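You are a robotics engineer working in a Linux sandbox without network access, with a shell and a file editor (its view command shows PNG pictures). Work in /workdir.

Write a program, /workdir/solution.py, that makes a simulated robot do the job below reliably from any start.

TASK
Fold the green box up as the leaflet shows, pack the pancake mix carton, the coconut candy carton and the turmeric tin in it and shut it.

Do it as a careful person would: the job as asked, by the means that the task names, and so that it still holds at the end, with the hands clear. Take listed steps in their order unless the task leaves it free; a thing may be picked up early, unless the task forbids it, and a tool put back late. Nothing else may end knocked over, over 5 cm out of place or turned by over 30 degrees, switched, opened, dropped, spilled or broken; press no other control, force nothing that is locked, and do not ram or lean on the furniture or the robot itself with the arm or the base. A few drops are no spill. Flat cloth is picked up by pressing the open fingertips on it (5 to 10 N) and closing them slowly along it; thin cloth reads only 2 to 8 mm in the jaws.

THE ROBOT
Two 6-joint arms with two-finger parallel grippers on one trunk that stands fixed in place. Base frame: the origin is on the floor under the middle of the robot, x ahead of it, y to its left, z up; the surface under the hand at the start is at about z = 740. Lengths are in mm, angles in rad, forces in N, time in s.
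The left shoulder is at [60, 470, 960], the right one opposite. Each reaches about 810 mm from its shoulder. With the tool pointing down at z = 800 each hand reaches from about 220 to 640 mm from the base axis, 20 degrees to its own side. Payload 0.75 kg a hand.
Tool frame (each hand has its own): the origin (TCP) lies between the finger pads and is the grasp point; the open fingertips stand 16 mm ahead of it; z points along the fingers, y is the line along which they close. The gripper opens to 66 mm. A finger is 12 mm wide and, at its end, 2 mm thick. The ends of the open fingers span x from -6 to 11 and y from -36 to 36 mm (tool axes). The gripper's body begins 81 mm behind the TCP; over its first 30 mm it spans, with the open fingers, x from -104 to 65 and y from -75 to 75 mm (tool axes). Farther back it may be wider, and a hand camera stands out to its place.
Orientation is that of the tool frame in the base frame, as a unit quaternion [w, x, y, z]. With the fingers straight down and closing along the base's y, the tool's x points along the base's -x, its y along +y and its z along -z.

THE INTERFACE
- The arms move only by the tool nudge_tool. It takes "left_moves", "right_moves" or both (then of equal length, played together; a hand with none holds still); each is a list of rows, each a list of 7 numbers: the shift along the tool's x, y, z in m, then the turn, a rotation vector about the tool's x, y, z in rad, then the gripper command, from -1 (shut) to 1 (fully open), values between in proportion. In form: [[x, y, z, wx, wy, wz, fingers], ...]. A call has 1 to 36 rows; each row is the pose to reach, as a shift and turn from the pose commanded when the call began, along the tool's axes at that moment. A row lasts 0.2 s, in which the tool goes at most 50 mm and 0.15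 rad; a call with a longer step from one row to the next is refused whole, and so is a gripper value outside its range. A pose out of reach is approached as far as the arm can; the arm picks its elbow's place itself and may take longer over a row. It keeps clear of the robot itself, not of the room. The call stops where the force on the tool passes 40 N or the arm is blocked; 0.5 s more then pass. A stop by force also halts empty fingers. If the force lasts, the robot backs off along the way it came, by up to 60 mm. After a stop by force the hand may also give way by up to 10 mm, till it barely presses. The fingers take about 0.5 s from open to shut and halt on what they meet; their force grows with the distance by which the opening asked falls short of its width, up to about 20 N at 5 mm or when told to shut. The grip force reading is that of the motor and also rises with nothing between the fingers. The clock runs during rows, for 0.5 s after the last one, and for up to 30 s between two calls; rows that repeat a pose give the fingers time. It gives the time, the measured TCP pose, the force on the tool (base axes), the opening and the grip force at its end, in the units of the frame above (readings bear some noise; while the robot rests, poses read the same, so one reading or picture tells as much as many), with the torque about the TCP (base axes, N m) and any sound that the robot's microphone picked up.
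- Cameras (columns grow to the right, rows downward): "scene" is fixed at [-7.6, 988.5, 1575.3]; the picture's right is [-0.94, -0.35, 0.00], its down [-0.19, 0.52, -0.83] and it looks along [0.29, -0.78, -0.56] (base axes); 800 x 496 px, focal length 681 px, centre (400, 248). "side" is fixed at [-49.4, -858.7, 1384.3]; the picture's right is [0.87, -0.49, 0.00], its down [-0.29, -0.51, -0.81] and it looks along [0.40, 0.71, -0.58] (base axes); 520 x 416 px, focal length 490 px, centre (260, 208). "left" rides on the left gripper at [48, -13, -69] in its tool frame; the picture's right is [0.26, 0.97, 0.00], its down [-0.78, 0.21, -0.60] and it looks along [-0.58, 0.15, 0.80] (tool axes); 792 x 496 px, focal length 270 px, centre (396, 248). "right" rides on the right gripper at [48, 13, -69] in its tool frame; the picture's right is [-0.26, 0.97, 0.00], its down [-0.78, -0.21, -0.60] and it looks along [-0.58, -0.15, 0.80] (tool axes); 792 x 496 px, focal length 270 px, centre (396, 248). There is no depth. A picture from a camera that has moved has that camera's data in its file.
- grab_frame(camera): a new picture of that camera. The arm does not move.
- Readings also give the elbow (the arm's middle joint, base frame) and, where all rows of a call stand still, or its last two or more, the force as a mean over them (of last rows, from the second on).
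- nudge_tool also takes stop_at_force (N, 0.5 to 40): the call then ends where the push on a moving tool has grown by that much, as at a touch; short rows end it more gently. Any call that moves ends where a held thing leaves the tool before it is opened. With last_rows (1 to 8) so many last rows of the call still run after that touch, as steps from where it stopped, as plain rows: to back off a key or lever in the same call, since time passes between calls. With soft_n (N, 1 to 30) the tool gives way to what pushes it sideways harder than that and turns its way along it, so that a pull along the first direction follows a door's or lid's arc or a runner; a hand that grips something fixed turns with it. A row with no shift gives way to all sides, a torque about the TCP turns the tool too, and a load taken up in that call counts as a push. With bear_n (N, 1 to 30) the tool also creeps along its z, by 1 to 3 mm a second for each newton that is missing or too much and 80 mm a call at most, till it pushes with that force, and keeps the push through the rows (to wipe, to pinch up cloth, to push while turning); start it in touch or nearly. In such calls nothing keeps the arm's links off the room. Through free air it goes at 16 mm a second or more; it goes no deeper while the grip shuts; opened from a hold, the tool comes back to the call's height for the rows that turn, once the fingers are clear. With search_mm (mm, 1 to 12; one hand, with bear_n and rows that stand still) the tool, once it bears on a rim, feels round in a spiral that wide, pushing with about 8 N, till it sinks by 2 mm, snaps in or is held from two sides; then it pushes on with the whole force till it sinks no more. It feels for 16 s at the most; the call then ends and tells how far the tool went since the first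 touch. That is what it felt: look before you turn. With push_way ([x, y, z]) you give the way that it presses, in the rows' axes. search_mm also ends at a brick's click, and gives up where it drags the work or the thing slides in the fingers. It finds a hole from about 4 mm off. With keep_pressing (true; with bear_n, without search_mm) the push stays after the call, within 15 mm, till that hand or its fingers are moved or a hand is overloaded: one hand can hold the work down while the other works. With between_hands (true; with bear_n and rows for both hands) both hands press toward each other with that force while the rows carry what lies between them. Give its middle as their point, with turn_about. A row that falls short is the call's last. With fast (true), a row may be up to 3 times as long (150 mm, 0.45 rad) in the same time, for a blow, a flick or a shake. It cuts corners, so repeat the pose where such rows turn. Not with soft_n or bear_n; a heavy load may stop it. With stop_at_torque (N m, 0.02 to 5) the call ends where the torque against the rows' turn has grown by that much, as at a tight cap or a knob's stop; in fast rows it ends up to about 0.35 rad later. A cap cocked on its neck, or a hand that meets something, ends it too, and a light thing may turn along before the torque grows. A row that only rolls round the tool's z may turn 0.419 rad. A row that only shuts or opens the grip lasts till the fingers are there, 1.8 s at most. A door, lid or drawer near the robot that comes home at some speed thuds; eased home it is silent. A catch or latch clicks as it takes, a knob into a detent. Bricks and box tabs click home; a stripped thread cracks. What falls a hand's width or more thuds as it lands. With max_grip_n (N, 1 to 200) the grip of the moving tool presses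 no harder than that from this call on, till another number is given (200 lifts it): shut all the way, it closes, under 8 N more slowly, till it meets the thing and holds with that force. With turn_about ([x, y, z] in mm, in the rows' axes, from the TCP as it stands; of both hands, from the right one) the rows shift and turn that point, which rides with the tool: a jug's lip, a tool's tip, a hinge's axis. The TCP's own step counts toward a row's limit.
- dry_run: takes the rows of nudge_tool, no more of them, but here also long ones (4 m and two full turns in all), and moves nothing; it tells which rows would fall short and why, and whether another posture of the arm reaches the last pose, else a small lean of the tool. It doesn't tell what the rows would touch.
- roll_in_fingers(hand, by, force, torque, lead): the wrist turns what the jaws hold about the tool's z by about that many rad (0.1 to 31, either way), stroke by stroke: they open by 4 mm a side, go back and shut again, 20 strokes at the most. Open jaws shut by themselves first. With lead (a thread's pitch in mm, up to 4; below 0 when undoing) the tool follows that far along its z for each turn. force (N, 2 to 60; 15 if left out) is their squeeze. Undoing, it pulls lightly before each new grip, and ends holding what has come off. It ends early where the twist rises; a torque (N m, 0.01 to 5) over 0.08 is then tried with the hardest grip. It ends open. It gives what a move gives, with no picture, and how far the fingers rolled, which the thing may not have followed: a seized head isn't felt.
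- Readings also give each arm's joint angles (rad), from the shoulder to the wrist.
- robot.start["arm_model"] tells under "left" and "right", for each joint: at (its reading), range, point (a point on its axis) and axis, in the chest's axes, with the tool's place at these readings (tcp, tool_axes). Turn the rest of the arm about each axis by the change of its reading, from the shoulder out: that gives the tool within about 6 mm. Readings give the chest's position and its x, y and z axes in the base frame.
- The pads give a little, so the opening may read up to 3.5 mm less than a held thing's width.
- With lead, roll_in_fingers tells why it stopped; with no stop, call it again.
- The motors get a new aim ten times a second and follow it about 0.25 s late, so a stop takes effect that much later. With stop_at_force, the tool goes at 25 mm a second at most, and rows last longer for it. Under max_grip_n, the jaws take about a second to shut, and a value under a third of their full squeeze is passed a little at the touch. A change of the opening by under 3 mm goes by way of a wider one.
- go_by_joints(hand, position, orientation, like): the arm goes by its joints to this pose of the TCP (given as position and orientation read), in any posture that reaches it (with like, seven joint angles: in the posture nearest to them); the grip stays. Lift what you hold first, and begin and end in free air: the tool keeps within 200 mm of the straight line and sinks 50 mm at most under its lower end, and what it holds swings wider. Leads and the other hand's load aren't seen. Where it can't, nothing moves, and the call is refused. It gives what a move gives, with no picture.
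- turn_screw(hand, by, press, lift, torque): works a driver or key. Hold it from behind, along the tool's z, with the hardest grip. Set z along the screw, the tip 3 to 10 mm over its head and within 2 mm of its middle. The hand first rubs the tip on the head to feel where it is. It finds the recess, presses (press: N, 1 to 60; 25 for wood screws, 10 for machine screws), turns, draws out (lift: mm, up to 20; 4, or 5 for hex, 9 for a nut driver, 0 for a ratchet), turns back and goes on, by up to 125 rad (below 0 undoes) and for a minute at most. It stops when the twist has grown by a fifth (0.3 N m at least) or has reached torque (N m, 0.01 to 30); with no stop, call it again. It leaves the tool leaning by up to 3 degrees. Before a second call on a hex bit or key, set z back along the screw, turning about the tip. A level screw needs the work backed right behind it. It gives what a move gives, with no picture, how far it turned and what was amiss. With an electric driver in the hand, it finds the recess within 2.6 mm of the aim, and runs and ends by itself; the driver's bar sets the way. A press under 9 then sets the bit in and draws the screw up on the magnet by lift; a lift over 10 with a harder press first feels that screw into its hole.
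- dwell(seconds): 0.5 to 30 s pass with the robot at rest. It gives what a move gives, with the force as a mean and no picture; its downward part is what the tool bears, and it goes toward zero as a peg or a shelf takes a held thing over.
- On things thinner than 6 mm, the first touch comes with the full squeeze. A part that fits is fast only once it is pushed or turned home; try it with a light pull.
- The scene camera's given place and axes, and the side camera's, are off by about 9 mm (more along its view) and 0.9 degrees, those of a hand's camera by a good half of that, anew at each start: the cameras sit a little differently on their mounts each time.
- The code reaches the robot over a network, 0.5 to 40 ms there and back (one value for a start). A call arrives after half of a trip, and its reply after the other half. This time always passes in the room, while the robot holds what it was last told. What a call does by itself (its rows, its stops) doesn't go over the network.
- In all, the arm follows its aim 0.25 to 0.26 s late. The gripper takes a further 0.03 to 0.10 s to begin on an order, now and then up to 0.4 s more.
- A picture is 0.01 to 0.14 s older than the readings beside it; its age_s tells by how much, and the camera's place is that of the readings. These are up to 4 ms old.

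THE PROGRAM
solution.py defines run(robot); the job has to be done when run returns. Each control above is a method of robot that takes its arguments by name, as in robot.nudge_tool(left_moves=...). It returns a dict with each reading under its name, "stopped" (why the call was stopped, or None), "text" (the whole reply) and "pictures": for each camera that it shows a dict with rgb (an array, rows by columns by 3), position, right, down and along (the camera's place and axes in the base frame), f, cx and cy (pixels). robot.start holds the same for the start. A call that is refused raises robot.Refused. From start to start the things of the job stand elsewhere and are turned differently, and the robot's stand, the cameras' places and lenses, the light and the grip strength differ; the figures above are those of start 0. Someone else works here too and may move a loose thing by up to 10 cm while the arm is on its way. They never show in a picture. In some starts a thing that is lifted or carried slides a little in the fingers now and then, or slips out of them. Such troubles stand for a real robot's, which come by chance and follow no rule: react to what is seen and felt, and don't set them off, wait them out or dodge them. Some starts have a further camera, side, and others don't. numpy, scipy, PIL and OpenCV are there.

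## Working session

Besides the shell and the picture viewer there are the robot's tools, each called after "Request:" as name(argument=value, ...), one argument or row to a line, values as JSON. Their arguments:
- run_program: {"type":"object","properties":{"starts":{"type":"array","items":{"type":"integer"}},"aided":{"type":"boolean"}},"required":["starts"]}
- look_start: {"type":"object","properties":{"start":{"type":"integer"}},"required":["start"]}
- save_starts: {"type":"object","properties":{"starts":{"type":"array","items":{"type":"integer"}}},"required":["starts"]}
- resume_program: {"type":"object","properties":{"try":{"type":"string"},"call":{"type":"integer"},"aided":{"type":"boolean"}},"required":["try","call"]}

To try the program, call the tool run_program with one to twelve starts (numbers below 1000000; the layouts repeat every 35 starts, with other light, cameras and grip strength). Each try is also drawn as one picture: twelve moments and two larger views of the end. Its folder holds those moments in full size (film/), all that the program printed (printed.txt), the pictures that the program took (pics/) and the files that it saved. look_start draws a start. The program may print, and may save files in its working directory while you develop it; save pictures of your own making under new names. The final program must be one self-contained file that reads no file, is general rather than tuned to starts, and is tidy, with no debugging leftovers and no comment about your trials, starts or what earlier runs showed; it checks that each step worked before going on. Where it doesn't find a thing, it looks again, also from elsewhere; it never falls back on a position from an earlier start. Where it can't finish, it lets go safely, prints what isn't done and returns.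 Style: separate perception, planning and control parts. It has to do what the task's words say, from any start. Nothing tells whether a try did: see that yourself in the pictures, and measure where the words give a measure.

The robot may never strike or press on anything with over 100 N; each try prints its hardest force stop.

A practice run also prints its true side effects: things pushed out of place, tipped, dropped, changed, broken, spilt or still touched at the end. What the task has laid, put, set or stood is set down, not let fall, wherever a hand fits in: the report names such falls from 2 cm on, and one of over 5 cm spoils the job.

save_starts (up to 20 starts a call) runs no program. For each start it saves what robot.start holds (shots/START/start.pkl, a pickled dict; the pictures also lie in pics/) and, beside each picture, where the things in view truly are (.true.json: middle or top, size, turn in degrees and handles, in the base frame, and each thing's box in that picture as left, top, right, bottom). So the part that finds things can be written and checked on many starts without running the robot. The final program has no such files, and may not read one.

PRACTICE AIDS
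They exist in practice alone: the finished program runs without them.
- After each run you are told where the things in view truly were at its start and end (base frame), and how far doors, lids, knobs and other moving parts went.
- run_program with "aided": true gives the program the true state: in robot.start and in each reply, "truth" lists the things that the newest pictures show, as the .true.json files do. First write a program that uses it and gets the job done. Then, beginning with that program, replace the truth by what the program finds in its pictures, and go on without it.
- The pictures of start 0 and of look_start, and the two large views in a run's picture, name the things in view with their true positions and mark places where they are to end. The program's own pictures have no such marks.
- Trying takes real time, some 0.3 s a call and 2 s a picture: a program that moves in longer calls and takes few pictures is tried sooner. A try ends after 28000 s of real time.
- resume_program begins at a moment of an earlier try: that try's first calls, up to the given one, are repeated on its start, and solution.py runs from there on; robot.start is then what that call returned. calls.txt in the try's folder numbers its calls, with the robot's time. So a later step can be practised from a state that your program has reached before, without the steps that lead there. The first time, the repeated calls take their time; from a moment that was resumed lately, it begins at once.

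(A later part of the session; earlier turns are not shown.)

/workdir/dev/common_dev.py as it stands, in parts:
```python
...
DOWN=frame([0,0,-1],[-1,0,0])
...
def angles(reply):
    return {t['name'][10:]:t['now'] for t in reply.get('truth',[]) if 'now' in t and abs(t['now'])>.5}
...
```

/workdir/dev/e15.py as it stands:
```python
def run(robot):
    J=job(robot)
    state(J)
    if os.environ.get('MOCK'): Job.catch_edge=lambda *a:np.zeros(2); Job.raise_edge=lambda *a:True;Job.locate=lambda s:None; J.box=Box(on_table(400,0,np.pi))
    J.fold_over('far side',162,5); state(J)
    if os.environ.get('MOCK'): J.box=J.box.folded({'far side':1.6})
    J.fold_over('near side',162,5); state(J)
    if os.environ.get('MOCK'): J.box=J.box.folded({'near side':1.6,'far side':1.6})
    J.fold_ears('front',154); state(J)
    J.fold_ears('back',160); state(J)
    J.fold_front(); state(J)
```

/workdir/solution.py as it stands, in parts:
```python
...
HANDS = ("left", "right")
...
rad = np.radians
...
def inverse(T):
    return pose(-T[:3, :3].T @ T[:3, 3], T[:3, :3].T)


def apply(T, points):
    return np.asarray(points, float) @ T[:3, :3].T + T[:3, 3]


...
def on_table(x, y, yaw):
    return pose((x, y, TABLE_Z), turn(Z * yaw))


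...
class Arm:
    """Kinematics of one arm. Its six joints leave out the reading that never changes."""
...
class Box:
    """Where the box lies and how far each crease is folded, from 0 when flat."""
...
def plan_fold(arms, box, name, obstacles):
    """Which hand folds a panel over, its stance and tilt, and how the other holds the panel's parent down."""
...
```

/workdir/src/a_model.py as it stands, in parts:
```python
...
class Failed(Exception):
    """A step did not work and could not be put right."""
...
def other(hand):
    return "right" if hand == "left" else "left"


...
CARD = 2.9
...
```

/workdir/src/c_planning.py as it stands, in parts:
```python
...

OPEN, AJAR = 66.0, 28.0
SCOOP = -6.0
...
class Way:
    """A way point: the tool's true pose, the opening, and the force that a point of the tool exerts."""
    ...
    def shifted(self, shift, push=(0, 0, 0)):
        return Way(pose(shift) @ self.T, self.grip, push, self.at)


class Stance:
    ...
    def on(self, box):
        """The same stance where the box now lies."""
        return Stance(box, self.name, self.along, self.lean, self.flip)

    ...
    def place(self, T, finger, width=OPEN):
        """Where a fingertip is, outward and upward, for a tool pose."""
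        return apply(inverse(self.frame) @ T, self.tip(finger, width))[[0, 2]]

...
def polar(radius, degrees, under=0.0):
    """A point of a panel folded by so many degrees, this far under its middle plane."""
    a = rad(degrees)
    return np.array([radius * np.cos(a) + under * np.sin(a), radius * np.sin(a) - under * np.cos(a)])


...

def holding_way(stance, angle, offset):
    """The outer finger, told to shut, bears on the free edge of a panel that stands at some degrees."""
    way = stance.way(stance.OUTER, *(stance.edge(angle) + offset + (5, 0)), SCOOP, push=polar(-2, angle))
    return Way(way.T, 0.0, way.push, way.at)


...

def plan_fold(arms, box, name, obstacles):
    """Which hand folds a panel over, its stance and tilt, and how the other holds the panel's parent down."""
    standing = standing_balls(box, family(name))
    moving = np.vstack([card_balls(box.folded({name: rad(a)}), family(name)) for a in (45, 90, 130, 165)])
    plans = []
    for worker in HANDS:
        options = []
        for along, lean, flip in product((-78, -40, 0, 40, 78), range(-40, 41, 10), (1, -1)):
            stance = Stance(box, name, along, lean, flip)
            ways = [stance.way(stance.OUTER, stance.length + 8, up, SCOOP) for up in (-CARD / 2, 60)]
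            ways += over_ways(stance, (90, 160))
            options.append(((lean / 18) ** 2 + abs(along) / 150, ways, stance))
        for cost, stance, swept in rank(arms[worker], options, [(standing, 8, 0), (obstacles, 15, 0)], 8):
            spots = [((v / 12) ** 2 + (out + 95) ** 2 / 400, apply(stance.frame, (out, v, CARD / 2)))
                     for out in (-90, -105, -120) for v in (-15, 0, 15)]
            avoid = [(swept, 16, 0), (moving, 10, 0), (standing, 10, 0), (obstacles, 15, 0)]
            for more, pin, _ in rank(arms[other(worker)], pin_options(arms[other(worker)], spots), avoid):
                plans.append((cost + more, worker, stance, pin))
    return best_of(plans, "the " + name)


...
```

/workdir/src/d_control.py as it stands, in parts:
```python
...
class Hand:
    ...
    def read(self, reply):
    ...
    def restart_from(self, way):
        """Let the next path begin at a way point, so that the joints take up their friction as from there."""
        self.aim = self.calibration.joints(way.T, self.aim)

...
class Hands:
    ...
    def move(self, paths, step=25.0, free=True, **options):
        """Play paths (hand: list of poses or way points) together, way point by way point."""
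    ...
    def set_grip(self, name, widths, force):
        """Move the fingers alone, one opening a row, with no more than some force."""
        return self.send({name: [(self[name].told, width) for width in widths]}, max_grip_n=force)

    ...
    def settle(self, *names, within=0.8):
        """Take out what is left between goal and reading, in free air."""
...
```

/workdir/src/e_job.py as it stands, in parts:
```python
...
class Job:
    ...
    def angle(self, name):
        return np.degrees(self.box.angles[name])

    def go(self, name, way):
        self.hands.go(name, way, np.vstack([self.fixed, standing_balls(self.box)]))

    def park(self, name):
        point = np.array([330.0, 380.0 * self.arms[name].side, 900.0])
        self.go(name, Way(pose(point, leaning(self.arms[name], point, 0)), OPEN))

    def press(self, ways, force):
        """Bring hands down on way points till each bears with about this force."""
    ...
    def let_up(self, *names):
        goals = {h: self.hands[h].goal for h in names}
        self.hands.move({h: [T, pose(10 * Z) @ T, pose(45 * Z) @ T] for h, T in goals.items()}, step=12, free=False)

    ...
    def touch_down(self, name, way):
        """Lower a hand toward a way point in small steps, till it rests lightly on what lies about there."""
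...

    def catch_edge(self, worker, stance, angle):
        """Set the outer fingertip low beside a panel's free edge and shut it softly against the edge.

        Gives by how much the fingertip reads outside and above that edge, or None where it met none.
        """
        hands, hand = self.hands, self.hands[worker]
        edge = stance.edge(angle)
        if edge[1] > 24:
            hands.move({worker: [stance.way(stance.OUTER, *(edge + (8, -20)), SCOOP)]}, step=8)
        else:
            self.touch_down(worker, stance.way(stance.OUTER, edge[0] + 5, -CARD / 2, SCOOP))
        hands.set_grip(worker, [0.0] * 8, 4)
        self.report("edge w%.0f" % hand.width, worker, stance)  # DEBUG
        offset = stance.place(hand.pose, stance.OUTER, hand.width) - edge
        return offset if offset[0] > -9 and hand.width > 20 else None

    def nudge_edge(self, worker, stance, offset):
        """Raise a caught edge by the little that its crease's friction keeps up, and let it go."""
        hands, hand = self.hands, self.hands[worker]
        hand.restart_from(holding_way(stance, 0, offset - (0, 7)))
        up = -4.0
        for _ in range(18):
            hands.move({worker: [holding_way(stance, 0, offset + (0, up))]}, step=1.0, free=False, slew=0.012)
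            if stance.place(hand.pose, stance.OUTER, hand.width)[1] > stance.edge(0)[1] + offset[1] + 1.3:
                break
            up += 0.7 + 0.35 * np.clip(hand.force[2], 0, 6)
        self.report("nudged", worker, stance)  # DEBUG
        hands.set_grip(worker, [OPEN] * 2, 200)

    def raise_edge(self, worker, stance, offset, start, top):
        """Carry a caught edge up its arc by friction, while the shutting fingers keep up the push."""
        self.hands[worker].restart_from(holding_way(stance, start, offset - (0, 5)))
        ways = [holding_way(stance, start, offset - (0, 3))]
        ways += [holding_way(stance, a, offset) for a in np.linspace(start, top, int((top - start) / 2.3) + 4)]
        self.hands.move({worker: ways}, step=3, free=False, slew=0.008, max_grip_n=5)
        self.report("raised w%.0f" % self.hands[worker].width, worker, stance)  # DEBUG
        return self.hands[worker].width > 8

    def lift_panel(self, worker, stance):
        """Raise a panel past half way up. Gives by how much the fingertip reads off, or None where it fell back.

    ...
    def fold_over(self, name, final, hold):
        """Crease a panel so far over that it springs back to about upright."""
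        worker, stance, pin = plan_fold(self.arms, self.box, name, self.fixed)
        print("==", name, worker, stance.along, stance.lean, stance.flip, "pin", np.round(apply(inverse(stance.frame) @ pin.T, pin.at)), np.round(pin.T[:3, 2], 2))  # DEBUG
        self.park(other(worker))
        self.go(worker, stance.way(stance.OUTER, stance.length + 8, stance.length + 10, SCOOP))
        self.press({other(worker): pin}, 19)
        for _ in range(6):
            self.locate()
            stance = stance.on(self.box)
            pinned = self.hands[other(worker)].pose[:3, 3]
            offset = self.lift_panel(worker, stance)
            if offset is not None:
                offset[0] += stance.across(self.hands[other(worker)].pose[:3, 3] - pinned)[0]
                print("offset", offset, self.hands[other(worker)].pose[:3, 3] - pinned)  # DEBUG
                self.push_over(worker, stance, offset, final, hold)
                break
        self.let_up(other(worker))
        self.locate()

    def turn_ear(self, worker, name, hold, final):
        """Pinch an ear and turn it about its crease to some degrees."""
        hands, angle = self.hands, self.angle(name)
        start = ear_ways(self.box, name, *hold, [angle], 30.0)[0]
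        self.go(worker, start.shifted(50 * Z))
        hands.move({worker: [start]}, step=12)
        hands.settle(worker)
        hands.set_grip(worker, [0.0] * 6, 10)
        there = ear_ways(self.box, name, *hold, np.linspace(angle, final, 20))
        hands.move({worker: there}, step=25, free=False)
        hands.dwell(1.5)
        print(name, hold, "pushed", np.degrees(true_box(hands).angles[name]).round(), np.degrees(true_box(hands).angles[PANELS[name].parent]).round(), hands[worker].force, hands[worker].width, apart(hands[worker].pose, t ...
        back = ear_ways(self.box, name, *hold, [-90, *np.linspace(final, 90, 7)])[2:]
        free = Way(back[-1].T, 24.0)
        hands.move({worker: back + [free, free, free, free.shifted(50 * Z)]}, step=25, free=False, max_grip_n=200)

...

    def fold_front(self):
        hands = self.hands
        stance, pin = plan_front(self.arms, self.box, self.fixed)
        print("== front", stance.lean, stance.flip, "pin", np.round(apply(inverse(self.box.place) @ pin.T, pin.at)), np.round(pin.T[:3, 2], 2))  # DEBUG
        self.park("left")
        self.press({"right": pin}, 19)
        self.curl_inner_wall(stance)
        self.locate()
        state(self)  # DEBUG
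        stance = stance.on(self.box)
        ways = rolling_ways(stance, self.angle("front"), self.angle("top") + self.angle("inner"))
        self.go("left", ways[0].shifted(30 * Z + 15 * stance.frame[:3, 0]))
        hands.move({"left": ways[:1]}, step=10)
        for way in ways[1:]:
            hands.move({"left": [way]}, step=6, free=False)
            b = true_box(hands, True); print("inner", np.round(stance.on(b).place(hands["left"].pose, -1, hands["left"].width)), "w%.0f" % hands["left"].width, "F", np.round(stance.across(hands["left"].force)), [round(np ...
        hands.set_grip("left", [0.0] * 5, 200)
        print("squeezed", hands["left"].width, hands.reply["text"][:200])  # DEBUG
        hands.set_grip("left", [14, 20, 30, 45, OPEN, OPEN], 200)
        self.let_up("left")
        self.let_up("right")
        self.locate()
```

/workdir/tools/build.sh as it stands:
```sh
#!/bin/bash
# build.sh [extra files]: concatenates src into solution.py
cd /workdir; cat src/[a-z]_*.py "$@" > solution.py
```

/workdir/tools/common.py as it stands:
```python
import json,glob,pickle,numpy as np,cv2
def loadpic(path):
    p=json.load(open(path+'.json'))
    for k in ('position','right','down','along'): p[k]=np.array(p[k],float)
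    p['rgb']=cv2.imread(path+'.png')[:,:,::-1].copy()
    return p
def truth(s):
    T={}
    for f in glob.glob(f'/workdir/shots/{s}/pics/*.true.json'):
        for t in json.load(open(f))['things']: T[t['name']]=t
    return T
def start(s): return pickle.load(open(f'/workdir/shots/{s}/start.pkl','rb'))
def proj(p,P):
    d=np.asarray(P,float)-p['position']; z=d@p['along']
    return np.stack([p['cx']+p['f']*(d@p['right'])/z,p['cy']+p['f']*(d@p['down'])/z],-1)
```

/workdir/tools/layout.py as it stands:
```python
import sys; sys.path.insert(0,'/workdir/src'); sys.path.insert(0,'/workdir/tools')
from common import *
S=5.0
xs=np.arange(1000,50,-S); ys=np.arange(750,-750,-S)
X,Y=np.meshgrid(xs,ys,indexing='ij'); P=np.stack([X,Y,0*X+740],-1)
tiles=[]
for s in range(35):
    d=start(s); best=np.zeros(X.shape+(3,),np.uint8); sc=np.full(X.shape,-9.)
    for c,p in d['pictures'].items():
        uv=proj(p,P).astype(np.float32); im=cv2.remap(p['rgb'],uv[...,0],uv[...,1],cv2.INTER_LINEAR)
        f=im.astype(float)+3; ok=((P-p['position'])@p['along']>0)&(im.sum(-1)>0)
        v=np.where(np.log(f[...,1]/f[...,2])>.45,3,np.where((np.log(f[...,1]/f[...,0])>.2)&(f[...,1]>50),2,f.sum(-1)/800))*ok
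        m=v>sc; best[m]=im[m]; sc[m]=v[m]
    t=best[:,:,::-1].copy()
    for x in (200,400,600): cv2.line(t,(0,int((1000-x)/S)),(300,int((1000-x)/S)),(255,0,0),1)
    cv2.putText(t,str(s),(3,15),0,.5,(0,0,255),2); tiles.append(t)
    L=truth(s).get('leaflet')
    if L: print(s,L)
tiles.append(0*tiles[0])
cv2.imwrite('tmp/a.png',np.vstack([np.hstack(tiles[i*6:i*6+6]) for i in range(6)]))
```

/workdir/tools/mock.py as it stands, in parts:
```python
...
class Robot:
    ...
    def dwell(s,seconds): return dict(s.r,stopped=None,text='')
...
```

```bash
cd /workdir && cat > tools/t5.py <<'E'
import sys,io,contextlib,time; sys.path[:0]=['/workdir','/workdir/tools']
import numpy as np, solution as S, common
from solution import *
s0=common.start(0); arms={h:Arm(h,s0) for h in HANDS}
for x,y,yaw in [(400,0,180),(400,60,180),(400,120,180),(370,0,180),(370,60,180),(340,30,180),(370,40,195),(370,40,165),(400,60,195),(400,60,165)]:
    out=[]
    for name,ang in (('far side',{}),('near side',{'far side':1.6})):
        b=Box(on_table(x,y,rad(yaw)),ang); o=io.StringIO(); t=time.time()
        try:
            with contextlib.redirect_stdout(o): w,st,pin=plan_fold(arms,b,name,np.zeros((0,4)))
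            out.append(f"{o.getvalue().split()[-1]} {w} al{st.along} le{st.lean} f{st.flip} pin{np.round(apply(inverse(st.frame)@pin.T,pin.at)[:2])} tilt{np.degrees(np.arccos(-pin.T[2,2])):.0f} {time.time()-t:.0f}s")
        except Failed as e: out.append('none')
    print(x,y,yaw,' | '.join(out))
E
python3 tools/t5.py; python3 tools/layout.py 2>/dev/null | head -40
```

```text
400 0 180 7.8 right al-78 le30 f1 pin[-120.    0.] tilt30 2s | 9.4 right al0 le-10 f1 pin[-105.  -15.] tilt48 4s
400 60 180 7.2 left al78 le-20 f-1 pin[-105.   -0.] tilt40 1s | 8.9 right al40 le-10 f-1 pin[-105.    0.] tilt48 4s
400 120 180 7.7 left al40 le-20 f-1 pin[-105.  -15.] tilt40 1s | 9.6 right al78 le-10 f-1 pin[-105.    0.] tilt48 3s
370 0 180 6.1 left al78 le-20 f-1 pin[-105.   -0.] tilt48 3s | 28.7 left al0 le10 f-1 pin[-105.   15.] tilt48 4s
370 60 180 5.5 left al40 le-20 f-1 pin[-105.   -0.] tilt48 2s | 28.9 left al40 le10 f-1 pin[-105.   15.] tilt48 4s
340 30 180 5.0 left al40 le-20 f-1 pin[-105.    0.] tilt48 3s | none
370 40 195 4.6 left al40 le-10 f-1 pin[-105.    0.] tilt48 2s | 7.3 right al78 le-30 f-1 pin[-105.   -0.] tilt40 4s
370 40 165 5.3 right al-78 le20 f1 pin[-105.   -0.] tilt48 3s | 8.4 left al-78 le30 f1 pin[-105.   15.] tilt30 3s
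400 60 195 5.1 left al40 le-20 f-1 pin[-105.   -0.] tilt40 1s | 6.2 right al78 le-10 f-1 pin[-105.  -15.] tilt40 4s
400 60 165 6.1 right al-78 le20 f1 pin[-105.   -0.] tilt48 2s | 5.3 left al0 le10 f1 pin[-105.   15.] tilt40 4s
9 {'name': 'leaflet', 'centre': [650.0, 23.0, 873.0], 'size': [420.0, 193.0, 265.0], 'yaw': -94.0, 'tilt': 0, 'foot_top_z': [740.0, 1005.0], 'box': [0, 124, 378, 496]}
```

Request:
resume_program(
  try="runs/037_start12",
  call=54,
  aided=true,
)

```text
start 12: the program crashed; ended at 319 s after 117 calls; force stops 0; side effects: none; picture: runs/040_start12/film.png
truly, at the start (base frame, mm): green box middle [459.0, 78.0, 741.0], turned -175.0 degrees; pancake mix carton middle [408.0, -432.0, 752.0], turned -172.0 degrees; green box inside top [459.0, 76.0, 743.0], turned -175.0 degrees; coconut candy carton middle [631.0, 349.0, 750.0], turned -27.0 degrees; turmeric tin middle [300.0, 374.0, 751.0], turned -114.0 degrees; green box right back ear middle [353.0, -55.0, 741.0], turned to 0.0 degrees (shut 90.0, open 0.0); green box right lid wing middle [374.0, -176.0, 741.0], turned to 0.0 degrees (shut 90.0, open 0.0); green box back wall middle [470.0, -45.0, 741.0], turned to -0.0 degrees (shut 90.0, open 0.0); green box right front ear middle [330.0, 189.0, 741.0], turned to -0.0 degrees (shut 90.0, open 0.0); green box right side middle [341.0, 67.0, 741.0], turned to 0.0 degrees (shut 90.0, open 0.0); green box lid middle [481.0, -162.0, 741.0], turned to 0.0 degrees (shut 90.0, open 0.0); green box inner wall middle [441.0, 260.0, 741.0], turned to -0.0 degrees (shut 90.0, open 0.0); green box wall top middle [444.0, 230.0, 741.0], turned to -0.0 degrees (shut 90.0, open 0.0); green box front wall middle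 [447.0, 201.0, 741.0], turned to -0.0 degrees (shut 90.0, open 0.0); green box lid flap middle [492.0, -275.0, 741.0], turned to 0.0 degrees (shut 90.0, open 0.0); green box left back ear middle [588.0, -33.0, 741.0], turned to 0.0 degrees (shut 90.0, open 0.0)
truly, at the end (base frame, mm): green box middle [414.0, 8.0, 741.0], turned -176.0 degrees; pancake mix carton middle [408.0, -432.0, 752.0], turned -172.0 degrees; green box inside top [414.0, 6.0, 743.0], turned -176.0 degrees; coconut candy carton middle [631.0, 349.0, 750.0], turned -27.0 degrees; green box right side middle [301.0, -1.0, 756.0], turned to 32.2 degrees (shut 90.0, open 0.0); green box left side middle [525.0, 17.0, 760.0], turned to 43.1 degrees (shut 90.0, open 0.0); green box right back ear middle [310.0, -123.0, 756.0], turned to 0.0 degrees (shut 90.0, open 0.0); green box back wall middle [424.0, -115.0, 742.0], turned to 0.1 degrees (shut 90.0, open 0.0); green box left back ear middle [534.0, -106.0, 760.0], turned to 0.0 degrees (shut 90.0, open 0.0); green box front wall middle [405.0, 131.0, 742.0], turned to 0.4 degrees (shut 90.0, open 0.0); green box left front ear middle [516.0, 139.0, 760.0], turned to 0.0 degrees (shut 90.0, open 0.0); green box wall top middle [403.0, 161.0, 742.0], turned to 0.5 degrees (shut 90.0, open 0.0); green box right front ear middle [291.0, 122.0, 756.0], turned to 0.0 degrees (shut 90.0, open 0.0); green box inner wall middle [400.0, 190.0, 742.0], turned to -0.0 degrees (shut 90.0, open 0.0); green box right lid wing middle [325.0, -244.0, 742.0], turned to 0.1 degrees (shut 90.0, open 0.0); green box lid middle [433.0, -232.0, 742.0], turned to -0.1 degrees (shut 90.0, open 0.0)
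truly, parts that move: green box right back ear turns from 90 (shut) to 0 (open) degrees: 0 at the start, 0 to 0 on the way, 0 at the end; green box right lid wing turns from 90 (shut) to 0 (open) degrees: 0 at the start, 0 to 0.2 on the way, 0.1 at the end; green box back wall turns from 90 (shut) to 0 (open) degrees: -0 at the start, -0 to 0.1 on the way, 0.1 at the end; green box right front ear turns from 90 (shut) to 0 (open) degrees: -0 at the start, -0 to -0 on the way, 0 at the end; green box right side turns from 90 (shut) to 0 (open) degrees: 0 at the start, 0 to 70.1 on the way, 32.2 at the end; green box lid turns from 90 (shut) to 0 (open) degrees: 0 at the start, -0.1 to 0 on the way, -0.1 at the end; green box inner wall turns from 90 (shut) to 0 (open) degrees: -0 at the start, -0 to -0 on the way, -0 at the end; green box wall top turns from 90 (shut) to 0 (open) degrees: -0 at the start, -0 to 0.7 on the way, 0.5 at the end
[ 0.6 54.1] r,u 12.0 52.8 F [ 5. -1.] ang 12.1 [-5. 10.]
3.8 5.1 1 | 2.6 2.4 3 | 1.4 2.2 4 | 0.2 2.3 5 | edge w39 tip [51.9  3.3] r,u 51.0 -9.9 F [2. 3.] ang 14.7 [0. 0.]
raised w3 tip [ 5.4 43.4] r,u 43.7 -1.8 F [ 8. -0.] ang 85.3 [-0.  3.]
edge w14 tip [23.4 16.7] r,u 26.5 -11.3 F [1. 5.] ang 58.7 [0. 0.]
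edge w14 tip [22.5 16.8] r,u 25.7 -11.2 F [-1.  4.] ang 60.3 [0. 0.]
edge w13 tip [21.7 17.2] r,u 25.5 -10.8 F [1. 4.] ang 61.3 [0. 0.]
edge w14 tip [20.7 11.6] r,u 20.2 -12.5 F [-0.  7.] ang 60.9 [0. 0.]
STATE [401.   7.] -175 {'far side': 43}
  plan the near side 6.5
== near side right 40 -10 -1 pin [-120.   -0.    1.] [ 0.15 -0.73 -0.67]
press {'left': (array([-1.1,  1.8, 16.1]), 11.4)}
3.8 5.5 1 | 2.6 4.4 1 | 1.4 2.8 2 | 0.2 2.9 4 | -1.0 2.9 6 | edge w50 tip [50.   1.1] r,u 50.0 1.1 F [ 7. 11.] ang 0.0 [-0. -2.]
nudged tip [51.   2.7] r,u 51.1 1.2 F [ 2. -3.] ang 1.7 [-5.  0.]
3.8 2.6 12 | 2.6 2.6 13 | edge w33 tip [50.8  0.7] r,u 50.8 -0.2 F [ 6. 12.] ang 1.0 [-5.  0.]
raised w13 tip [15.6 49.5] r,u 51.9 2.2 F [ 6. -3.] ang 70.1 [-12.  -1.]
offset [-10.12864325   2.12080228] [ 2.4914504   0.19036203 -0.0126555 ]
over tip [-28.5  33.2] r,u -6.4 43.3 F [3. 1.] ang 32.2 [-12.  -1.]
down tip [-30.9  22.4] r,u -14.2 35.4 F [2. 1.] ang 32.2 [-12.  -1.]
down tip [-33.   16.7] r,u -19.0 31.7 F [3. 1.] ang 32.2 [-12.  -1.]
held tip [-34.1  16.7] r,u -20.0 32.3 F [1. 1.] ang 32.2 [-12.  -1.]
done tip [23.6 78.9] r,u 62.0 54.2 F [ 0. -3.] ang 32.2 [-12.  -1.]
STATE [414.   8.] -176 {'near side': 32, 'far side': 43}
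Traceback (most recent call last):
  File "solution.py", line 1321, in run
    J.fold_ears('front',154); state(J)
    ~~~~~~~~~~~^^^^^^^^^^^^^
  File "solution.py", line 1160, in fold_ears
    worker, holds, pin = plan_ears(self.arms, self.box, end, self.fixed)
                         ~~~~~~~~~^^^^^^^^^^^^^^^^^^^^^^^^^^^^^^^^^^^^^^
  File "solution.py", line 715, in plan_ears
    holds[name], balls = best_of(rank(arms[worker], options, [(obstacles, 15, 0)]), "the " + name)
                         ~~~~~~~^^^^^^^^^^^^^^^^^^^^^^^^^^^^^^^^^^^^^^^^^^^^^^^^^^^^^^^^^^^^^^^^^^
  File "solution.py", line 597, in best_of
    raise Failed(f"no arm posture was found for {what}")
<run_path>.Failed: no arm posture was found for the near front ear
```

```bash
cd /workdir && head -32 runs/040_start12/printed.txt | cut -c1-200
```

```text
resumed at 108.90_395.9_-166.2.pkl off 0.30
STATE [401.   1.] -179 {}
  plan the far side 7.6
== far side left 78 -30 -1 pin [-120.    0.    1.] [ 0.25  0.43 -0.87]
press {'right': (array([-2.9, -3.4, 17.1]), np.float64(14.0))}
3.8 2.6 3 | 2.6 2.7 1 | 1.4 2.6 1 | 0.2 2.4 4 | edge w43 tip [53.4  1.3] r,u 53.4 1.2 F [4. 1.] ang 0.1 [0. 1.]
nudged tip [53.1  5.1] r,u 53.3 1.2 F [ 9. -4.] ang 4.2 [0. 1.]
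3.8 3.0 1 | 2.6 2.5 2 | 1.4 2.5 4 | 0.2 2.5 4 | -1.0 2.4 5 | edge w38 tip [53.2  1.4] r,u 53.2 0.5 F [4. 4.] ang 0.9 [-1.  4.]
raised w0 tip [ 0.6 54.1] r,u 12.0 52.8 F [ 5. -1.] ang 12.1 [-5. 10.]
3.8 5.1 1 | 2.6 2.4 3 | 1.4 2.2 4 | 0.2 2.3 5 | edge w39 tip [51.9  3.3] r,u 51.0 -9.9 F [2. 3.] ang 14.7 [0. 0.]
raised w3 tip [ 5.4 43.4] r,u 43.7 -1.8 F [ 8. -0.] ang 85.3 [-0.  3.]
edge w14 tip [23.4 16.7] r,u 26.5 -11.3 F [1. 5.] ang 58.7 [0. 0.]
edge w14 tip [22.5 16.8] r,u 25.7 -11.2 F [-1.  4.] ang 60.3 [0. 0.]
edge w13 tip [21.7 17.2] r,u 25.5 -10.8 F [1. 4.] ang 61.3 [0. 0.]
edge w14 tip [20.7 11.6] r,u 20.2 -12.5 F [-0.  7.] ang 60.9 [0. 0.]
STATE [401.   7.] -175 {'far side': 43}
  plan the near side 6.5
== near side right 40 -10 -1 pin [-120.   -0.    1.] [ 0.15 -0.73 -0.67]
press {'left': (array([-1.1,  1.8, 16.1]), 11.4)}
3.8 5.5 1 | 2.6 4.4 1 | 1.4 2.8 2 | 0.2 2.9 4 | -1.0 2.9 6 | edge w50 tip [50.   1.1] r,u 50.0 1.1 F [ 7. 11.] ang 0.0 [-0. -2.]
nudged tip [51.   2.7] r,u 51.1 1.2 F [ 2. -3.] ang 1.7 [-5.  0.]
3.8 2.6 12 | 2.6 2.6 13 | edge w33 tip [50.8  0.7] r,u 50.8 -0.2 F [ 6. 12.] ang 1.0 [-5.  0.]
raised w13 tip [15.6 49.5] r,u 51.9 2.2 F [ 6. -3.] ang 70.1 [-12.  -1.]
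offset [-10.12864325   2.12080228] [ 2.4914504   0.19036203 -0.0126555 ]
over tip [-28.5  33.2] r,u -6.4 43.3 F [3. 1.] ang 32.2 [-12.  -1.]
down tip [-30.9  22.4] r,u -14.2 35.4 F [2. 1.] ang 32.2 [-12.  -1.]
down tip [-33.   16.7] r,u -19.0 31.7 F [3. 1.] ang 32.2 [-12.  -1.]
held tip [-34.1  16.7] r,u -20.0 32.3 F [1. 1.] ang 32.2 [-12.  -1.]
done tip [23.6 78.9] r,u 62.0 54.2 F [ 0. -3.] ang 32.2 [-12.  -1.]
STATE [414.   8.] -176 {'near side': 32, 'far side': 43}
Traceback (most recent call last):
```

```bash
cd /workdir
python3 - <<'E'
p='src/c_planning.py'; s=open(p).read()
a=s.index("def holding_way("); b=s.index("def plan_fold(")
s=s[:a]+'''def holding_way(stance, start, angle, rise):
    """The outer finger, told to shut, has carried a panel's edge from a start to an angle; the tip is rise above it.

    The hand comes in a little less than the edge does, and the shutting finger makes up the rest.
    """
    edge, first = stance.edge(angle), stance.edge(start)
    way = stance.way(stance.OUTER, 0.88 * edge[0] + 0.12 * first[0] + 5, edge[1] + rise, SCOOP, push=polar(-2, angle))
    return Way(way.T, 0.0, way.push, way.at)


def over_ways(stance, angles):
    """The outer fingertip pushes a raised panel over through some angles."""
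    return [stance.way(stance.OUTER, *polar(stance.length - 10, a, CARD / 2), SCOOP, AJAR, polar(5, a + 90))
            for a in angles]


'''+s[b:]
s=s.replace("OPEN, AJAR = 66.0, 28.0","OPEN, AJAR = 66.0, 24.0")
open(p,'w').write(s)
p='src/e_job.py'; s=open(p).read()
a=s.index("    def catch_edge("); b=s.index("    def turn_ear(")
s=s[:a]+'''    def catch_edge(self, worker, stance, angle):
        """Set the outer fingertip low beside a panel's free edge and shut it softly against the edge.

        Gives by how much the fingertip reads above the edge's underside.
        """
        hands, hand = self.hands, self.hands[worker]
        edge = stance.edge(angle)
        if edge[1] > 16:
            hands.move({worker: [stance.way(stance.OUTER, *(edge + (5, -12)), SCOOP)]}, step=8)
        else:
            self.touch_down(worker, stance.way(stance.OUTER, edge[0] + 5, -CARD / 2, SCOOP))
        hands.set_grip(worker, [0.0] * (6 if angle < 30 else 1), 4)
        self.report("edge w%.0f" % hand.width, worker, stance)  # DEBUG
        return stance.place(hand.pose, stance.OUTER, hand.width)[1] - edge[1]

    def nudge_edge(self, worker, stance, angle, rise):
        """Raise a caught edge by the little that its crease's friction keeps up, and let it go."""
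        hands, hand = self.hands, self.hands[worker]
        hand.restart_from(holding_way(stance, angle, angle, rise - 7))
        up = -4.0
        for _ in range(18):
            hands.move({worker: [holding_way(stance, angle, angle, rise + up)]}, step=1.0, free=False, slew=0.012)
            if stance.place(hand.pose, stance.OUTER, hand.width)[1] > stance.edge(angle)[1] + rise + 1.3:
                break
            up += 0.7 + 0.35 * np.clip(hand.force[2], 0, 6)
        self.report("nudged", worker, stance)  # DEBUG
        hands.set_grip(worker, [OPEN] * 2, 200)

    def lift_panel(self, worker, stance):
        """Carry a panel's edge up its arc by friction, till it stands steeply with the fingertip well behind it.

        The very tip holds little, so a flat panel is first nudged up and then taken lower.
        """
        hands, angle = self.hands, self.angle(stance.name)
        hands.move({worker: [stance.way(stance.OUTER, *(stance.edge(angle) + (9, 9)), SCOOP)]}, max_grip_n=200)
        hands.settle(worker)
        rise = self.catch_edge(worker, stance, angle)
        if angle < 3:
            self.nudge_edge(worker, stance, angle, rise)
            rise = self.catch_edge(worker, stance, angle)
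        top = max(62.0, angle + 5)
        hands[worker].restart_from(holding_way(stance, angle, angle, rise - 5))
        ways = [holding_way(stance, angle, angle, rise - 3)]
        ways += [holding_way(stance, angle, a, rise) for a in np.linspace(angle, top, int((top - angle) / 2.3) + 3)]
        ways += [holding_way(stance, angle, top + 6, min(rise, -11))]
        hands.move({worker: ways}, step=3, free=False, slew=0.008, max_grip_n=5)
        self.report("raised w%.0f" % hands[worker].width, worker, stance)  # DEBUG

    def get_behind(self, worker, stance):
        """Lift a panel till it is seen to lean on the fingertip. Gives the stance as the box then lies."""
        for _ in range(6):
            self.locate()
            rest = self.angle(stance.name)
            self.lift_panel(worker, stance.on(self.box))
            self.locate()
            stance, hand = stance.on(self.box), self.hands[worker]
            tip = stance.place(hand.pose, stance.OUTER, hand.width)
            if self.angle(stance.name) > max(52, rest + 2):
                return stance
            self.hands.set_grip(worker, [OPEN], 200)
            self.hands.move({worker: [stance.way(stance.OUTER, out, stance.length + 12, SCOOP)
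                                      for out in (tip[0] + 20, stance.length + 9)]}, step=12, free=False)
        raise Failed(f"the {stance.name} could not be lifted")

    def push_over(self, worker, stance, final, hold):
        """Fold a raised panel over to some degrees, and hold it there."""
        hands, hand, finger = self.hands, self.hands[worker], stance.OUTER
        radius = stance.length - 10

        def tip():
            return stance.place(hand.pose, finger, hand.width)

        hand.grip = hand.width
        ways = over_ways(stance, np.linspace(max(self.angle(stance.name), 72) + 8, 132, 6))
        hands.move({worker: ways}, step=6, free=False, max_grip_n=200)
        self.report("over", worker, stance)  # DEBUG
        aim, goal = polar(radius, 132, CARD / 2), polar(radius, final, CARD / 2)
        aim += (aim - tip()).clip(-5, 5) * (1, 0)
        for _ in range(8):
            miss = tip()[1] - goal[1]
            if miss < 1:
                break
            aim += np.clip(min(0.7 * miss + 1.5, (30 - np.linalg.norm(hand.force)) / 2), 0, 10) * np.array([-0.45, -1])
            hands.move({worker: [stance.way(finger, *aim, SCOOP, AJAR, (-3, -5))] * 6}, step=3, free=False)
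            self.report("down", worker, stance)  # DEBUG
        hands.dwell(hold)
        self.report("held", worker, stance)  # DEBUG
        ways = [stance.way(finger, *polar(radius - 3, a, 6), SCOOP, AJAR) for a in np.linspace(final - 15, 100, 3)]
        ways += [stance.way(finger, 12, up, SCOOP, AJAR) for up in (radius, stance.length + 25)]
        hands.move({worker: ways}, step=12, free=False)
        self.report("done", worker, stance)  # DEBUG

    def fold_over(self, name, final, hold):
        """Crease a panel so far over that it springs back to about upright."""
        worker, stance, pin = plan_fold(self.arms, self.box, name, self.fixed)
        print("==", name, worker, stance.along, stance.lean, stance.flip, "pin", np.round(apply(inverse(stance.frame) @ pin.T, pin.at)), np.round(pin.T[:3, 2], 2))  # DEBUG
        self.park(other(worker))
        self.go(worker, stance.way(stance.OUTER, stance.length + 8, stance.length + 10, SCOOP))
        self.press({other(worker): pin}, 22)
        self.push_over(worker, self.get_behind(worker, stance), final, hold)
        self.let_up(other(worker))
        self.locate()

'''+s[b:]
a=s.index("        for _ in range(6):\n            self.locate()\n            inner = inner.on"); b=s.index("    def fold_front(")
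s=s[:a]+'''        inner = self.get_behind("left", inner)
        self.hands["left"].grip = self.hands["left"].width
        ways = [inner.way(inner.OUTER, out, 45, SCOOP, 40.0, (-4, 0)) for out in (16, 6, 35, 64)]
        self.hands.move({"left": ways[:2]}, step=6, free=False, max_grip_n=200)
        self.report("curled", "left", inner)  # DEBUG
        self.hands.move({"left": [way.shifted(0 * Z) for way in ways[2:]] + [ways[-1].shifted(25 * Z)]}, step=10, free=False)

'''+s[b:]
s=s.replace('''        return np.degrees(self.box.angles[name])
''','''        """How far a crease is folded, in degrees. The two creases of the wall's top count as one."""
        return np.degrees(self.box.angles[name] + (self.box.angles["inner"] if name == "top" else 0))
''')
s=s.replace('''self.angle("top") + self.angle("inner"))''','''self.angle("top"))''')
s=s.replace('''        self.press({"right": pin}, 19)''','''        self.press({"right": pin}, 22)''')
open(p,'w').write(s)
p='dev/e15.py'; s=open(p).read()
s=s.replace("Job.catch_edge=lambda *a:np.zeros(2); Job.raise_edge=lambda *a:True;","Job.get_behind=lambda s,w,st:(s.lift_panel(w,st),st)[1];")
open(p,'w').write(s)
E
tools/build.sh dev/common_dev.py dev/e15.py && N=3 python3 tools/mock.py runs/037_start12 54
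```

```text
squeezed 0.0 
STATE [400.   0.] 180 {'near side': 92, 'far side': 92}

mock time 336 calls 223
```

Request:
resume_program(
  try="runs/037_start12",
  call=54,
  aided=true,
)

```text
start 12: the program crashed; ended at 537 s after 257 calls; force stops 0; side effects: kit box is still touched; picture: runs/041_start12/film.png
truly, at the start (base frame, mm): green box middle [459.0, 78.0, 741.0], turned -175.0 degrees; pancake mix carton middle [408.0, -432.0, 752.0], turned -172.0 degrees; green box inside top [459.0, 76.0, 743.0], turned -175.0 degrees; coconut candy carton middle [631.0, 349.0, 750.0], turned -27.0 degrees; turmeric tin middle [300.0, 374.0, 751.0], turned -114.0 degrees; green box right back ear middle [353.0, -55.0, 741.0], turned to 0.0 degrees (shut 90.0, open 0.0); green box right lid wing middle [374.0, -176.0, 741.0], turned to 0.0 degrees (shut 90.0, open 0.0); green box back wall middle [470.0, -45.0, 741.0], turned to -0.0 degrees (shut 90.0, open 0.0); green box right front ear middle [330.0, 189.0, 741.0], turned to -0.0 degrees (shut 90.0, open 0.0); green box right side middle [341.0, 67.0, 741.0], turned to 0.0 degrees (shut 90.0, open 0.0); green box lid middle [481.0, -162.0, 741.0], turned to 0.0 degrees (shut 90.0, open 0.0); green box inner wall middle [441.0, 260.0, 741.0], turned to -0.0 degrees (shut 90.0, open 0.0); green box wall top middle [444.0, 230.0, 741.0], turned to -0.0 degrees (shut 90.0, open 0.0); green box front wall middle [447.0, 201.0, 741.0], turned to -0.0 degrees (shut 90.0, open 0.0); green box lid flap middle [492.0, -275.0, 741.0], turned to 0.0 degrees (shut 90.0, open 0.0); green box left back ear middle [588.0, -33.0, 741.0], turned to 0.0 degrees (shut 90.0, open 0.0)
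truly, at the end (base frame, mm): green box middle [421.0, 9.0, 741.0], turned -177.0 degrees; pancake mix carton middle [408.0, -432.0, 752.0], turned -172.0 degrees; green box inside top [421.0, 7.0, 743.0], turned -177.0 degrees; coconut candy carton middle [631.0, 349.0, 750.0], turned -27.0 degrees; green box left side middle [512.0, 14.0, 768.0], turned to 90.7 degrees (shut 90.0, open 0.0); green box back wall middle [428.0, -114.0, 742.0], turned to 0.1 degrees (shut 90.0, open 0.0); green box right side middle [303.0, 2.0, 741.0], turned to 0.0 degrees (shut 90.0, open 0.0); green box right back ear middle [310.0, -120.0, 742.0], turned to 0.1 degrees (shut 90.0, open 0.0); green box left back ear middle [532.0, -104.0, 768.0], turned to -28.1 degrees (shut 90.0, open 0.0); green box front wall middle [414.0, 132.0, 742.0], turned to 1.0 degrees (shut 90.0, open 0.0); green box left front ear middle [516.0, 135.0, 768.0], turned to -23.0 degrees (shut 90.0, open 0.0); green box wall top middle [412.0, 162.0, 743.0], turned to 0.1 degrees (shut 90.0, open 0.0); green box right front ear middle [296.0, 125.0, 742.0], turned to -0.0 degrees (shut 90.0, open 0.0); green box lid middle [435.0, -232.0, 742.0], turned to -0.1 degrees (shut 90.0, open 0.0); green box inner wall middle [410.0, 191.0, 743.0], turned to -0.0 degrees (shut 90.0, open 0.0); green box right lid wing middle [327.0, -242.0, 742.0], turned to 0.1 degrees (shut 90.0, open 0.0)
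truly, parts that move: green box right back ear turns from 90 (shut) to 0 (open) degrees: 0 at the start, 0 to 0.1 on the way, 0.1 at the end; green box right lid wing turns from 90 (shut) to 0 (open) degrees: 0 at the start, 0 to 0.2 on the way, 0.1 at the end; green box back wall turns from 90 (shut) to 0 (open) degrees: -0 at the start, -0 to 0.2 on the way, 0.1 at the end; green box right front ear turns from 90 (shut) to 0 (open) degrees: -0 at the start, -0 to -0 on the way, -0 at the end; green box right side turns from 90 (shut) to 0 (open) degrees: 0 at the start, 0 to 1.8 on the way, 0 at the end; green box lid turns from 90 (shut) to 0 (open) degrees: 0 at the start, -0.2 to 0 on the way, -0.1 at the end; green box inner wall turns from 90 (shut) to 0 (open) degrees: -0 at the start, -0 to -0 on the way, -0 at the end; green box wall top turns from 90 (shut) to 0 (open) degrees: -0 at the start, -0 to 0.7 on the way, 0.1 at the end
]
nudged tip [49.4  2.4] r,u 49.5 1.1 F [ 3. -3.] ang 1.5 [-1.  0.]
3.8 8.1 0 | 2.6 6.0 1 | 1.4 5.6 2 | 0.2 3.3 1 | -1.0 3.3 2 | -2.2 2.9 5 | edge w44 tip [50.4  0.8] r,u 50.4 -0.3 F [ 7. 11.] ang 1.3 [-2.  0.]
raised w0 tip [ 0.8 45.1] r,u 0.8 45.1 F [2. 1.] ang 0.0 [-5.  0.]
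3.8 3.8 2 | 2.6 3.5 2 | 1.4 2.6 4 | 0.2 2.4 5 | -1.0 2.4 5 | edge w50 tip [50.6  0.7] r,u 50.6 0.7 F [ 8. 11.] ang 0.0 [0. 0.]
nudged tip [50.8  2.1] r,u 50.9 0.9 F [ 2. -3.] ang 1.4 [-1. -1.]
3.8 7.8 2 | 2.6 6.2 0 | 1.4 5.1 0 | 0.2 4.0 2 | -1.0 3.0 6 | -2.2 2.6 11 | edge w47 tip [50.9  0.9] r,u 50.9 -0.3 F [ 8. 12.] ang 1.3 [-1. -1.]
raised w0 tip [-2.3 44.4] r,u -2.3 44.4 F [3. 0.] ang 0.0 [-2. -1.]
3.8 2.4 2 | 2.6 2.7 2 | 1.4 2.7 3 | 0.2 2.8 7 | edge w43 tip [50.2  0.8] r,u 50.2 0.8 F [ 7. 10.] ang 0.0 [-0. -2.]
nudged tip [49.4  2.4] r,u 49.5 1.0 F [ 4. -2.] ang 1.7 [-0. -2.]
3.8 4.3 1 | 2.6 3.0 1 | 1.4 2.6 5 | 0.2 2.5 8 | edge w39 tip [50.5  0.9] r,u 50.5 -0.2 F [ 7. 11.] ang 1.2 [-1. -1.]
raised w0 tip [-0.9 44.7] r,u -0.9 44.7 F [2. 2.] ang 0.0 [-1. -1.]
3.8 5.1 1 | 2.6 3.0 1 | 1.4 2.6 3 | 0.2 2.6 4 | -1.0 2.6 7 | edge w41 tip [50.4  0.9] r,u 50.4 0.9 F [ 9. 12.] ang 0.0 [-1.  0.]
nudged tip [50.4  2.3] r,u 50.4 0.7 F [ 5. -2.] ang 1.8 [-2.  0.]
3.8 7.8 2 | 2.6 4.1 1 | 1.4 2.7 4 | 0.2 2.7 7 | edge w38 tip [50.5  1.1] r,u 50.5 0.0 F [ 5. 10.] ang 1.2 [-2. -1.]
raised w0 tip [ 0.7 44.8] r,u 0.7 44.8 F [2. 2.] ang 0.0 [-3.  0.]
3.8 4.2 2 | 2.6 3.1 1 | 1.4 2.8 3 | 0.2 2.8 8 | edge w43 tip [50.8  0.9] r,u 50.8 0.9 F [6. 9.] ang 0.0 [-1. -1.]
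nudged tip [50.1  2.3] r,u 50.1 0.9 F [ 5. -3.] ang 1.6 [-2. -2.]
3.8 4.3 1 | 2.6 3.5 1 | 1.4 3.0 -0 | 0.2 2.6 8 | edge w37 tip [50.   0.8] r,u 50.0 -0.3 F [6. 9.] ang 1.2 [-2. -2.]
raised w0 tip [ 2.4 44.8] r,u 2.4 44.8 F [2. 1.] ang 0.0 [-4. -2.]
Traceback (most recent call last):
  File "solution.py", line 1321, in run
    J.fold_over('near side',162,5); state(J)
    ~~~~~~~~~~~^^^^^^^^^^^^^^^^^^^
  File "solution.py", line 1144, in fold_over
    self.push_over(worker, self.get_behind(worker, stance), final, hold)
                           ~~~~~~~~~~~~~~~^^^^^^^^^^^^^^^^
  File "solution.py", line 1107, in get_behind
    raise Failed(f"the {stance.name} could not be lifted")
<run_path>.Failed: the near side could not be lifted
```

```bash
cd /workdir && head -28 runs/041_start12/printed.txt | cut -c1-200; grep -n "" runs/041_start12/calls.txt | sed -n '100,140p' | cut -c1-110
```

```text
resumed at 108.90_395.9_-166.2.pkl off 0.30
STATE [401.   1.] -179 {}
  plan the far side 7.2
== far side left 78 -30 -1 pin [-105.   -0.    1.] [ 0.53  0.36 -0.77]
press {'right': (array([-0.7, -0.3, 21.7]), np.float64(17.1))}
3.8 5.8 1 | 2.6 4.3 1 | 1.4 3.9 2 | 0.2 2.2 2 | -1.0 2.2 3 | -2.2 2.0 4 | -3.4 1.9 5 | edge w39 tip [53.4  1.5] r,u 53.4 1.2 F [2. 2.] ang 0.3 [0. 0.]
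nudged tip [53.5  4.5] r,u 53.7 1.0 F [10. -4.] ang 3.7 [-1.  3.]
3.8 4.0 2 | 2.6 3.0 2 | 1.4 2.7 3 | 0.2 2.6 4 | -1.0 2.4 4 | edge w39 tip [53.1  1.4] r,u 53.2 0.5 F [6. 1.] ang 0.9 [-1.  4.]
raised w0 tip [ 0.7 44.6] r,u 0.7 44.6 F [0. 1.] ang 0.0 [-4.  9.]
3.8 2.8 3 | 2.6 2.8 2 | 1.4 2.8 3 | 0.2 2.6 3 | edge w40 tip [53.3  2. ] r,u 53.3 1.1 F [3. 1.] ang 1.0 [0. 0.]
nudged tip [52.8  5.5] r,u 53.1 1.1 F [ 9. -4.] ang 4.8 [0. 1.]
3.8 3.1 0 | 2.6 2.7 2 | 1.4 2.7 4 | 0.2 2.5 6 | edge w39 tip [52.5  2.4] r,u 52.6 -0.3 F [7. 1.] ang 2.9 [0. 1.]
raised w0 tip [-0.9 46.6] r,u 11.8 45.1 F [0. 1.] ang 15.7 [-2.  5.]
3.8 2.8 4 | 2.6 2.5 4 | 1.4 2.5 4 | 0.2 2.5 6 | edge w42 tip [49.3  1.7] r,u 47.6 -13.1 F [2. 4.] ang 17.4 [0. 0.]
raised w15 tip [ 8.3 36.5] r,u 37.3 -2.4 F [ 8. -5.] ang 80.9 [0. 0.]
over tip [-26.3  35.8] r,u 44.3 -3.6 F [7. 0.] ang 131.0 [0. 0.]
down tip [-28.9  26.6] r,u 39.2 -3.3 F [ 6. 11.] ang 142.2 [0. 0.]
down tip [-30.   24.1] r,u 38.3 -3.6 F [ 4. 15.] ang 146.6 [0. 0.]
down tip [-29.8  21.1] r,u 36.3 -3.5 F [ 3. 18.] ang 150.2 [0. 0.]
down tip [-29.8  19.5] r,u 35.5 -3.5 F [ 3. 25.] ang 152.5 [0. 0.]
down tip [-29.6  19.2] r,u 35.1 -3.5 F [ 4. 27.] ang 152.7 [0. 0.]
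down tip [-29.5  19.1] r,u 35.0 -3.5 F [ 4. 29.] ang 152.8 [0. 0.]
down tip [-29.5  19.1] r,u 35.0 -3.5 F [ 4. 28.] ang 152.8 [0. 0.]
down tip [-29.7  19.1] r,u 35.1 -3.5 F [ 6. 27.] ang 152.9 [0. 0.]
held tip [-29.6  19. ] r,u 35.1 -3.5 F [ 5. 26.] ang 152.9 [0. 0.]
done tip [12.7 82.2] r,u 81.8 -14.7 F [ 1. -2.] ang 91.4 [0. 0.]
STATE [403.   6.] -174 {'far side': 91, 'far front ear': -23, 'far back ear': -28}
  plan the near side 6.5
100:100 185.1 s nudge_tool
101:101 186.7 s nudge_tool
102:102 187.4 s nudge_tool
103:103 188.2 s nudge_tool
104:104 188.9 s nudge_tool
105:105 189.6 s nudge_tool
106:106 196.2 s nudge_tool
107:107 203.9 s nudge_tool
108:108 204.0 s grab_frame
109:109 205.1 s nudge_tool
110:110 207.1 s nudge_tool
111:111 207.1 s grab_frame
112:112 208.1 s nudge_tool
113:113 208.8 s nudge_tool
114:114 209.6 s nudge_tool
115:115 210.3 s nudge_tool
116:116 212.0 s nudge_tool
117:117 212.8 s nudge_tool
118:118 213.5 s nudge_tool
119:119 214.3 s nudge_tool
120:120 215.0 s nudge_tool
121:121 221.5 s nudge_tool
122:122 227.5 s nudge_tool
123:123 227.5 s grab_frame
124:124 230.5 s nudge_tool
125:125 232.8 s nudge_tool
126:126 235.2 s nudge_tool
127:127 237.3 s nudge_tool
128:128 239.3 s nudge_tool
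129:129 241.0 s nudge_tool
130:130 242.8 s nudge_tool
131:131 244.5 s nudge_tool
132:132 246.2 s nudge_tool
133:133 251.8 s dwell
134:134 254.9 s nudge_tool
135:135 256.5 s nudge_tool
136:136 256.5 s grab_frame
137:137 265.6 s nudge_tool
138:138 270.9 s nudge_tool
139:139 274.7 s nudge_tool
140:140 275.6 s nudge_tool
```

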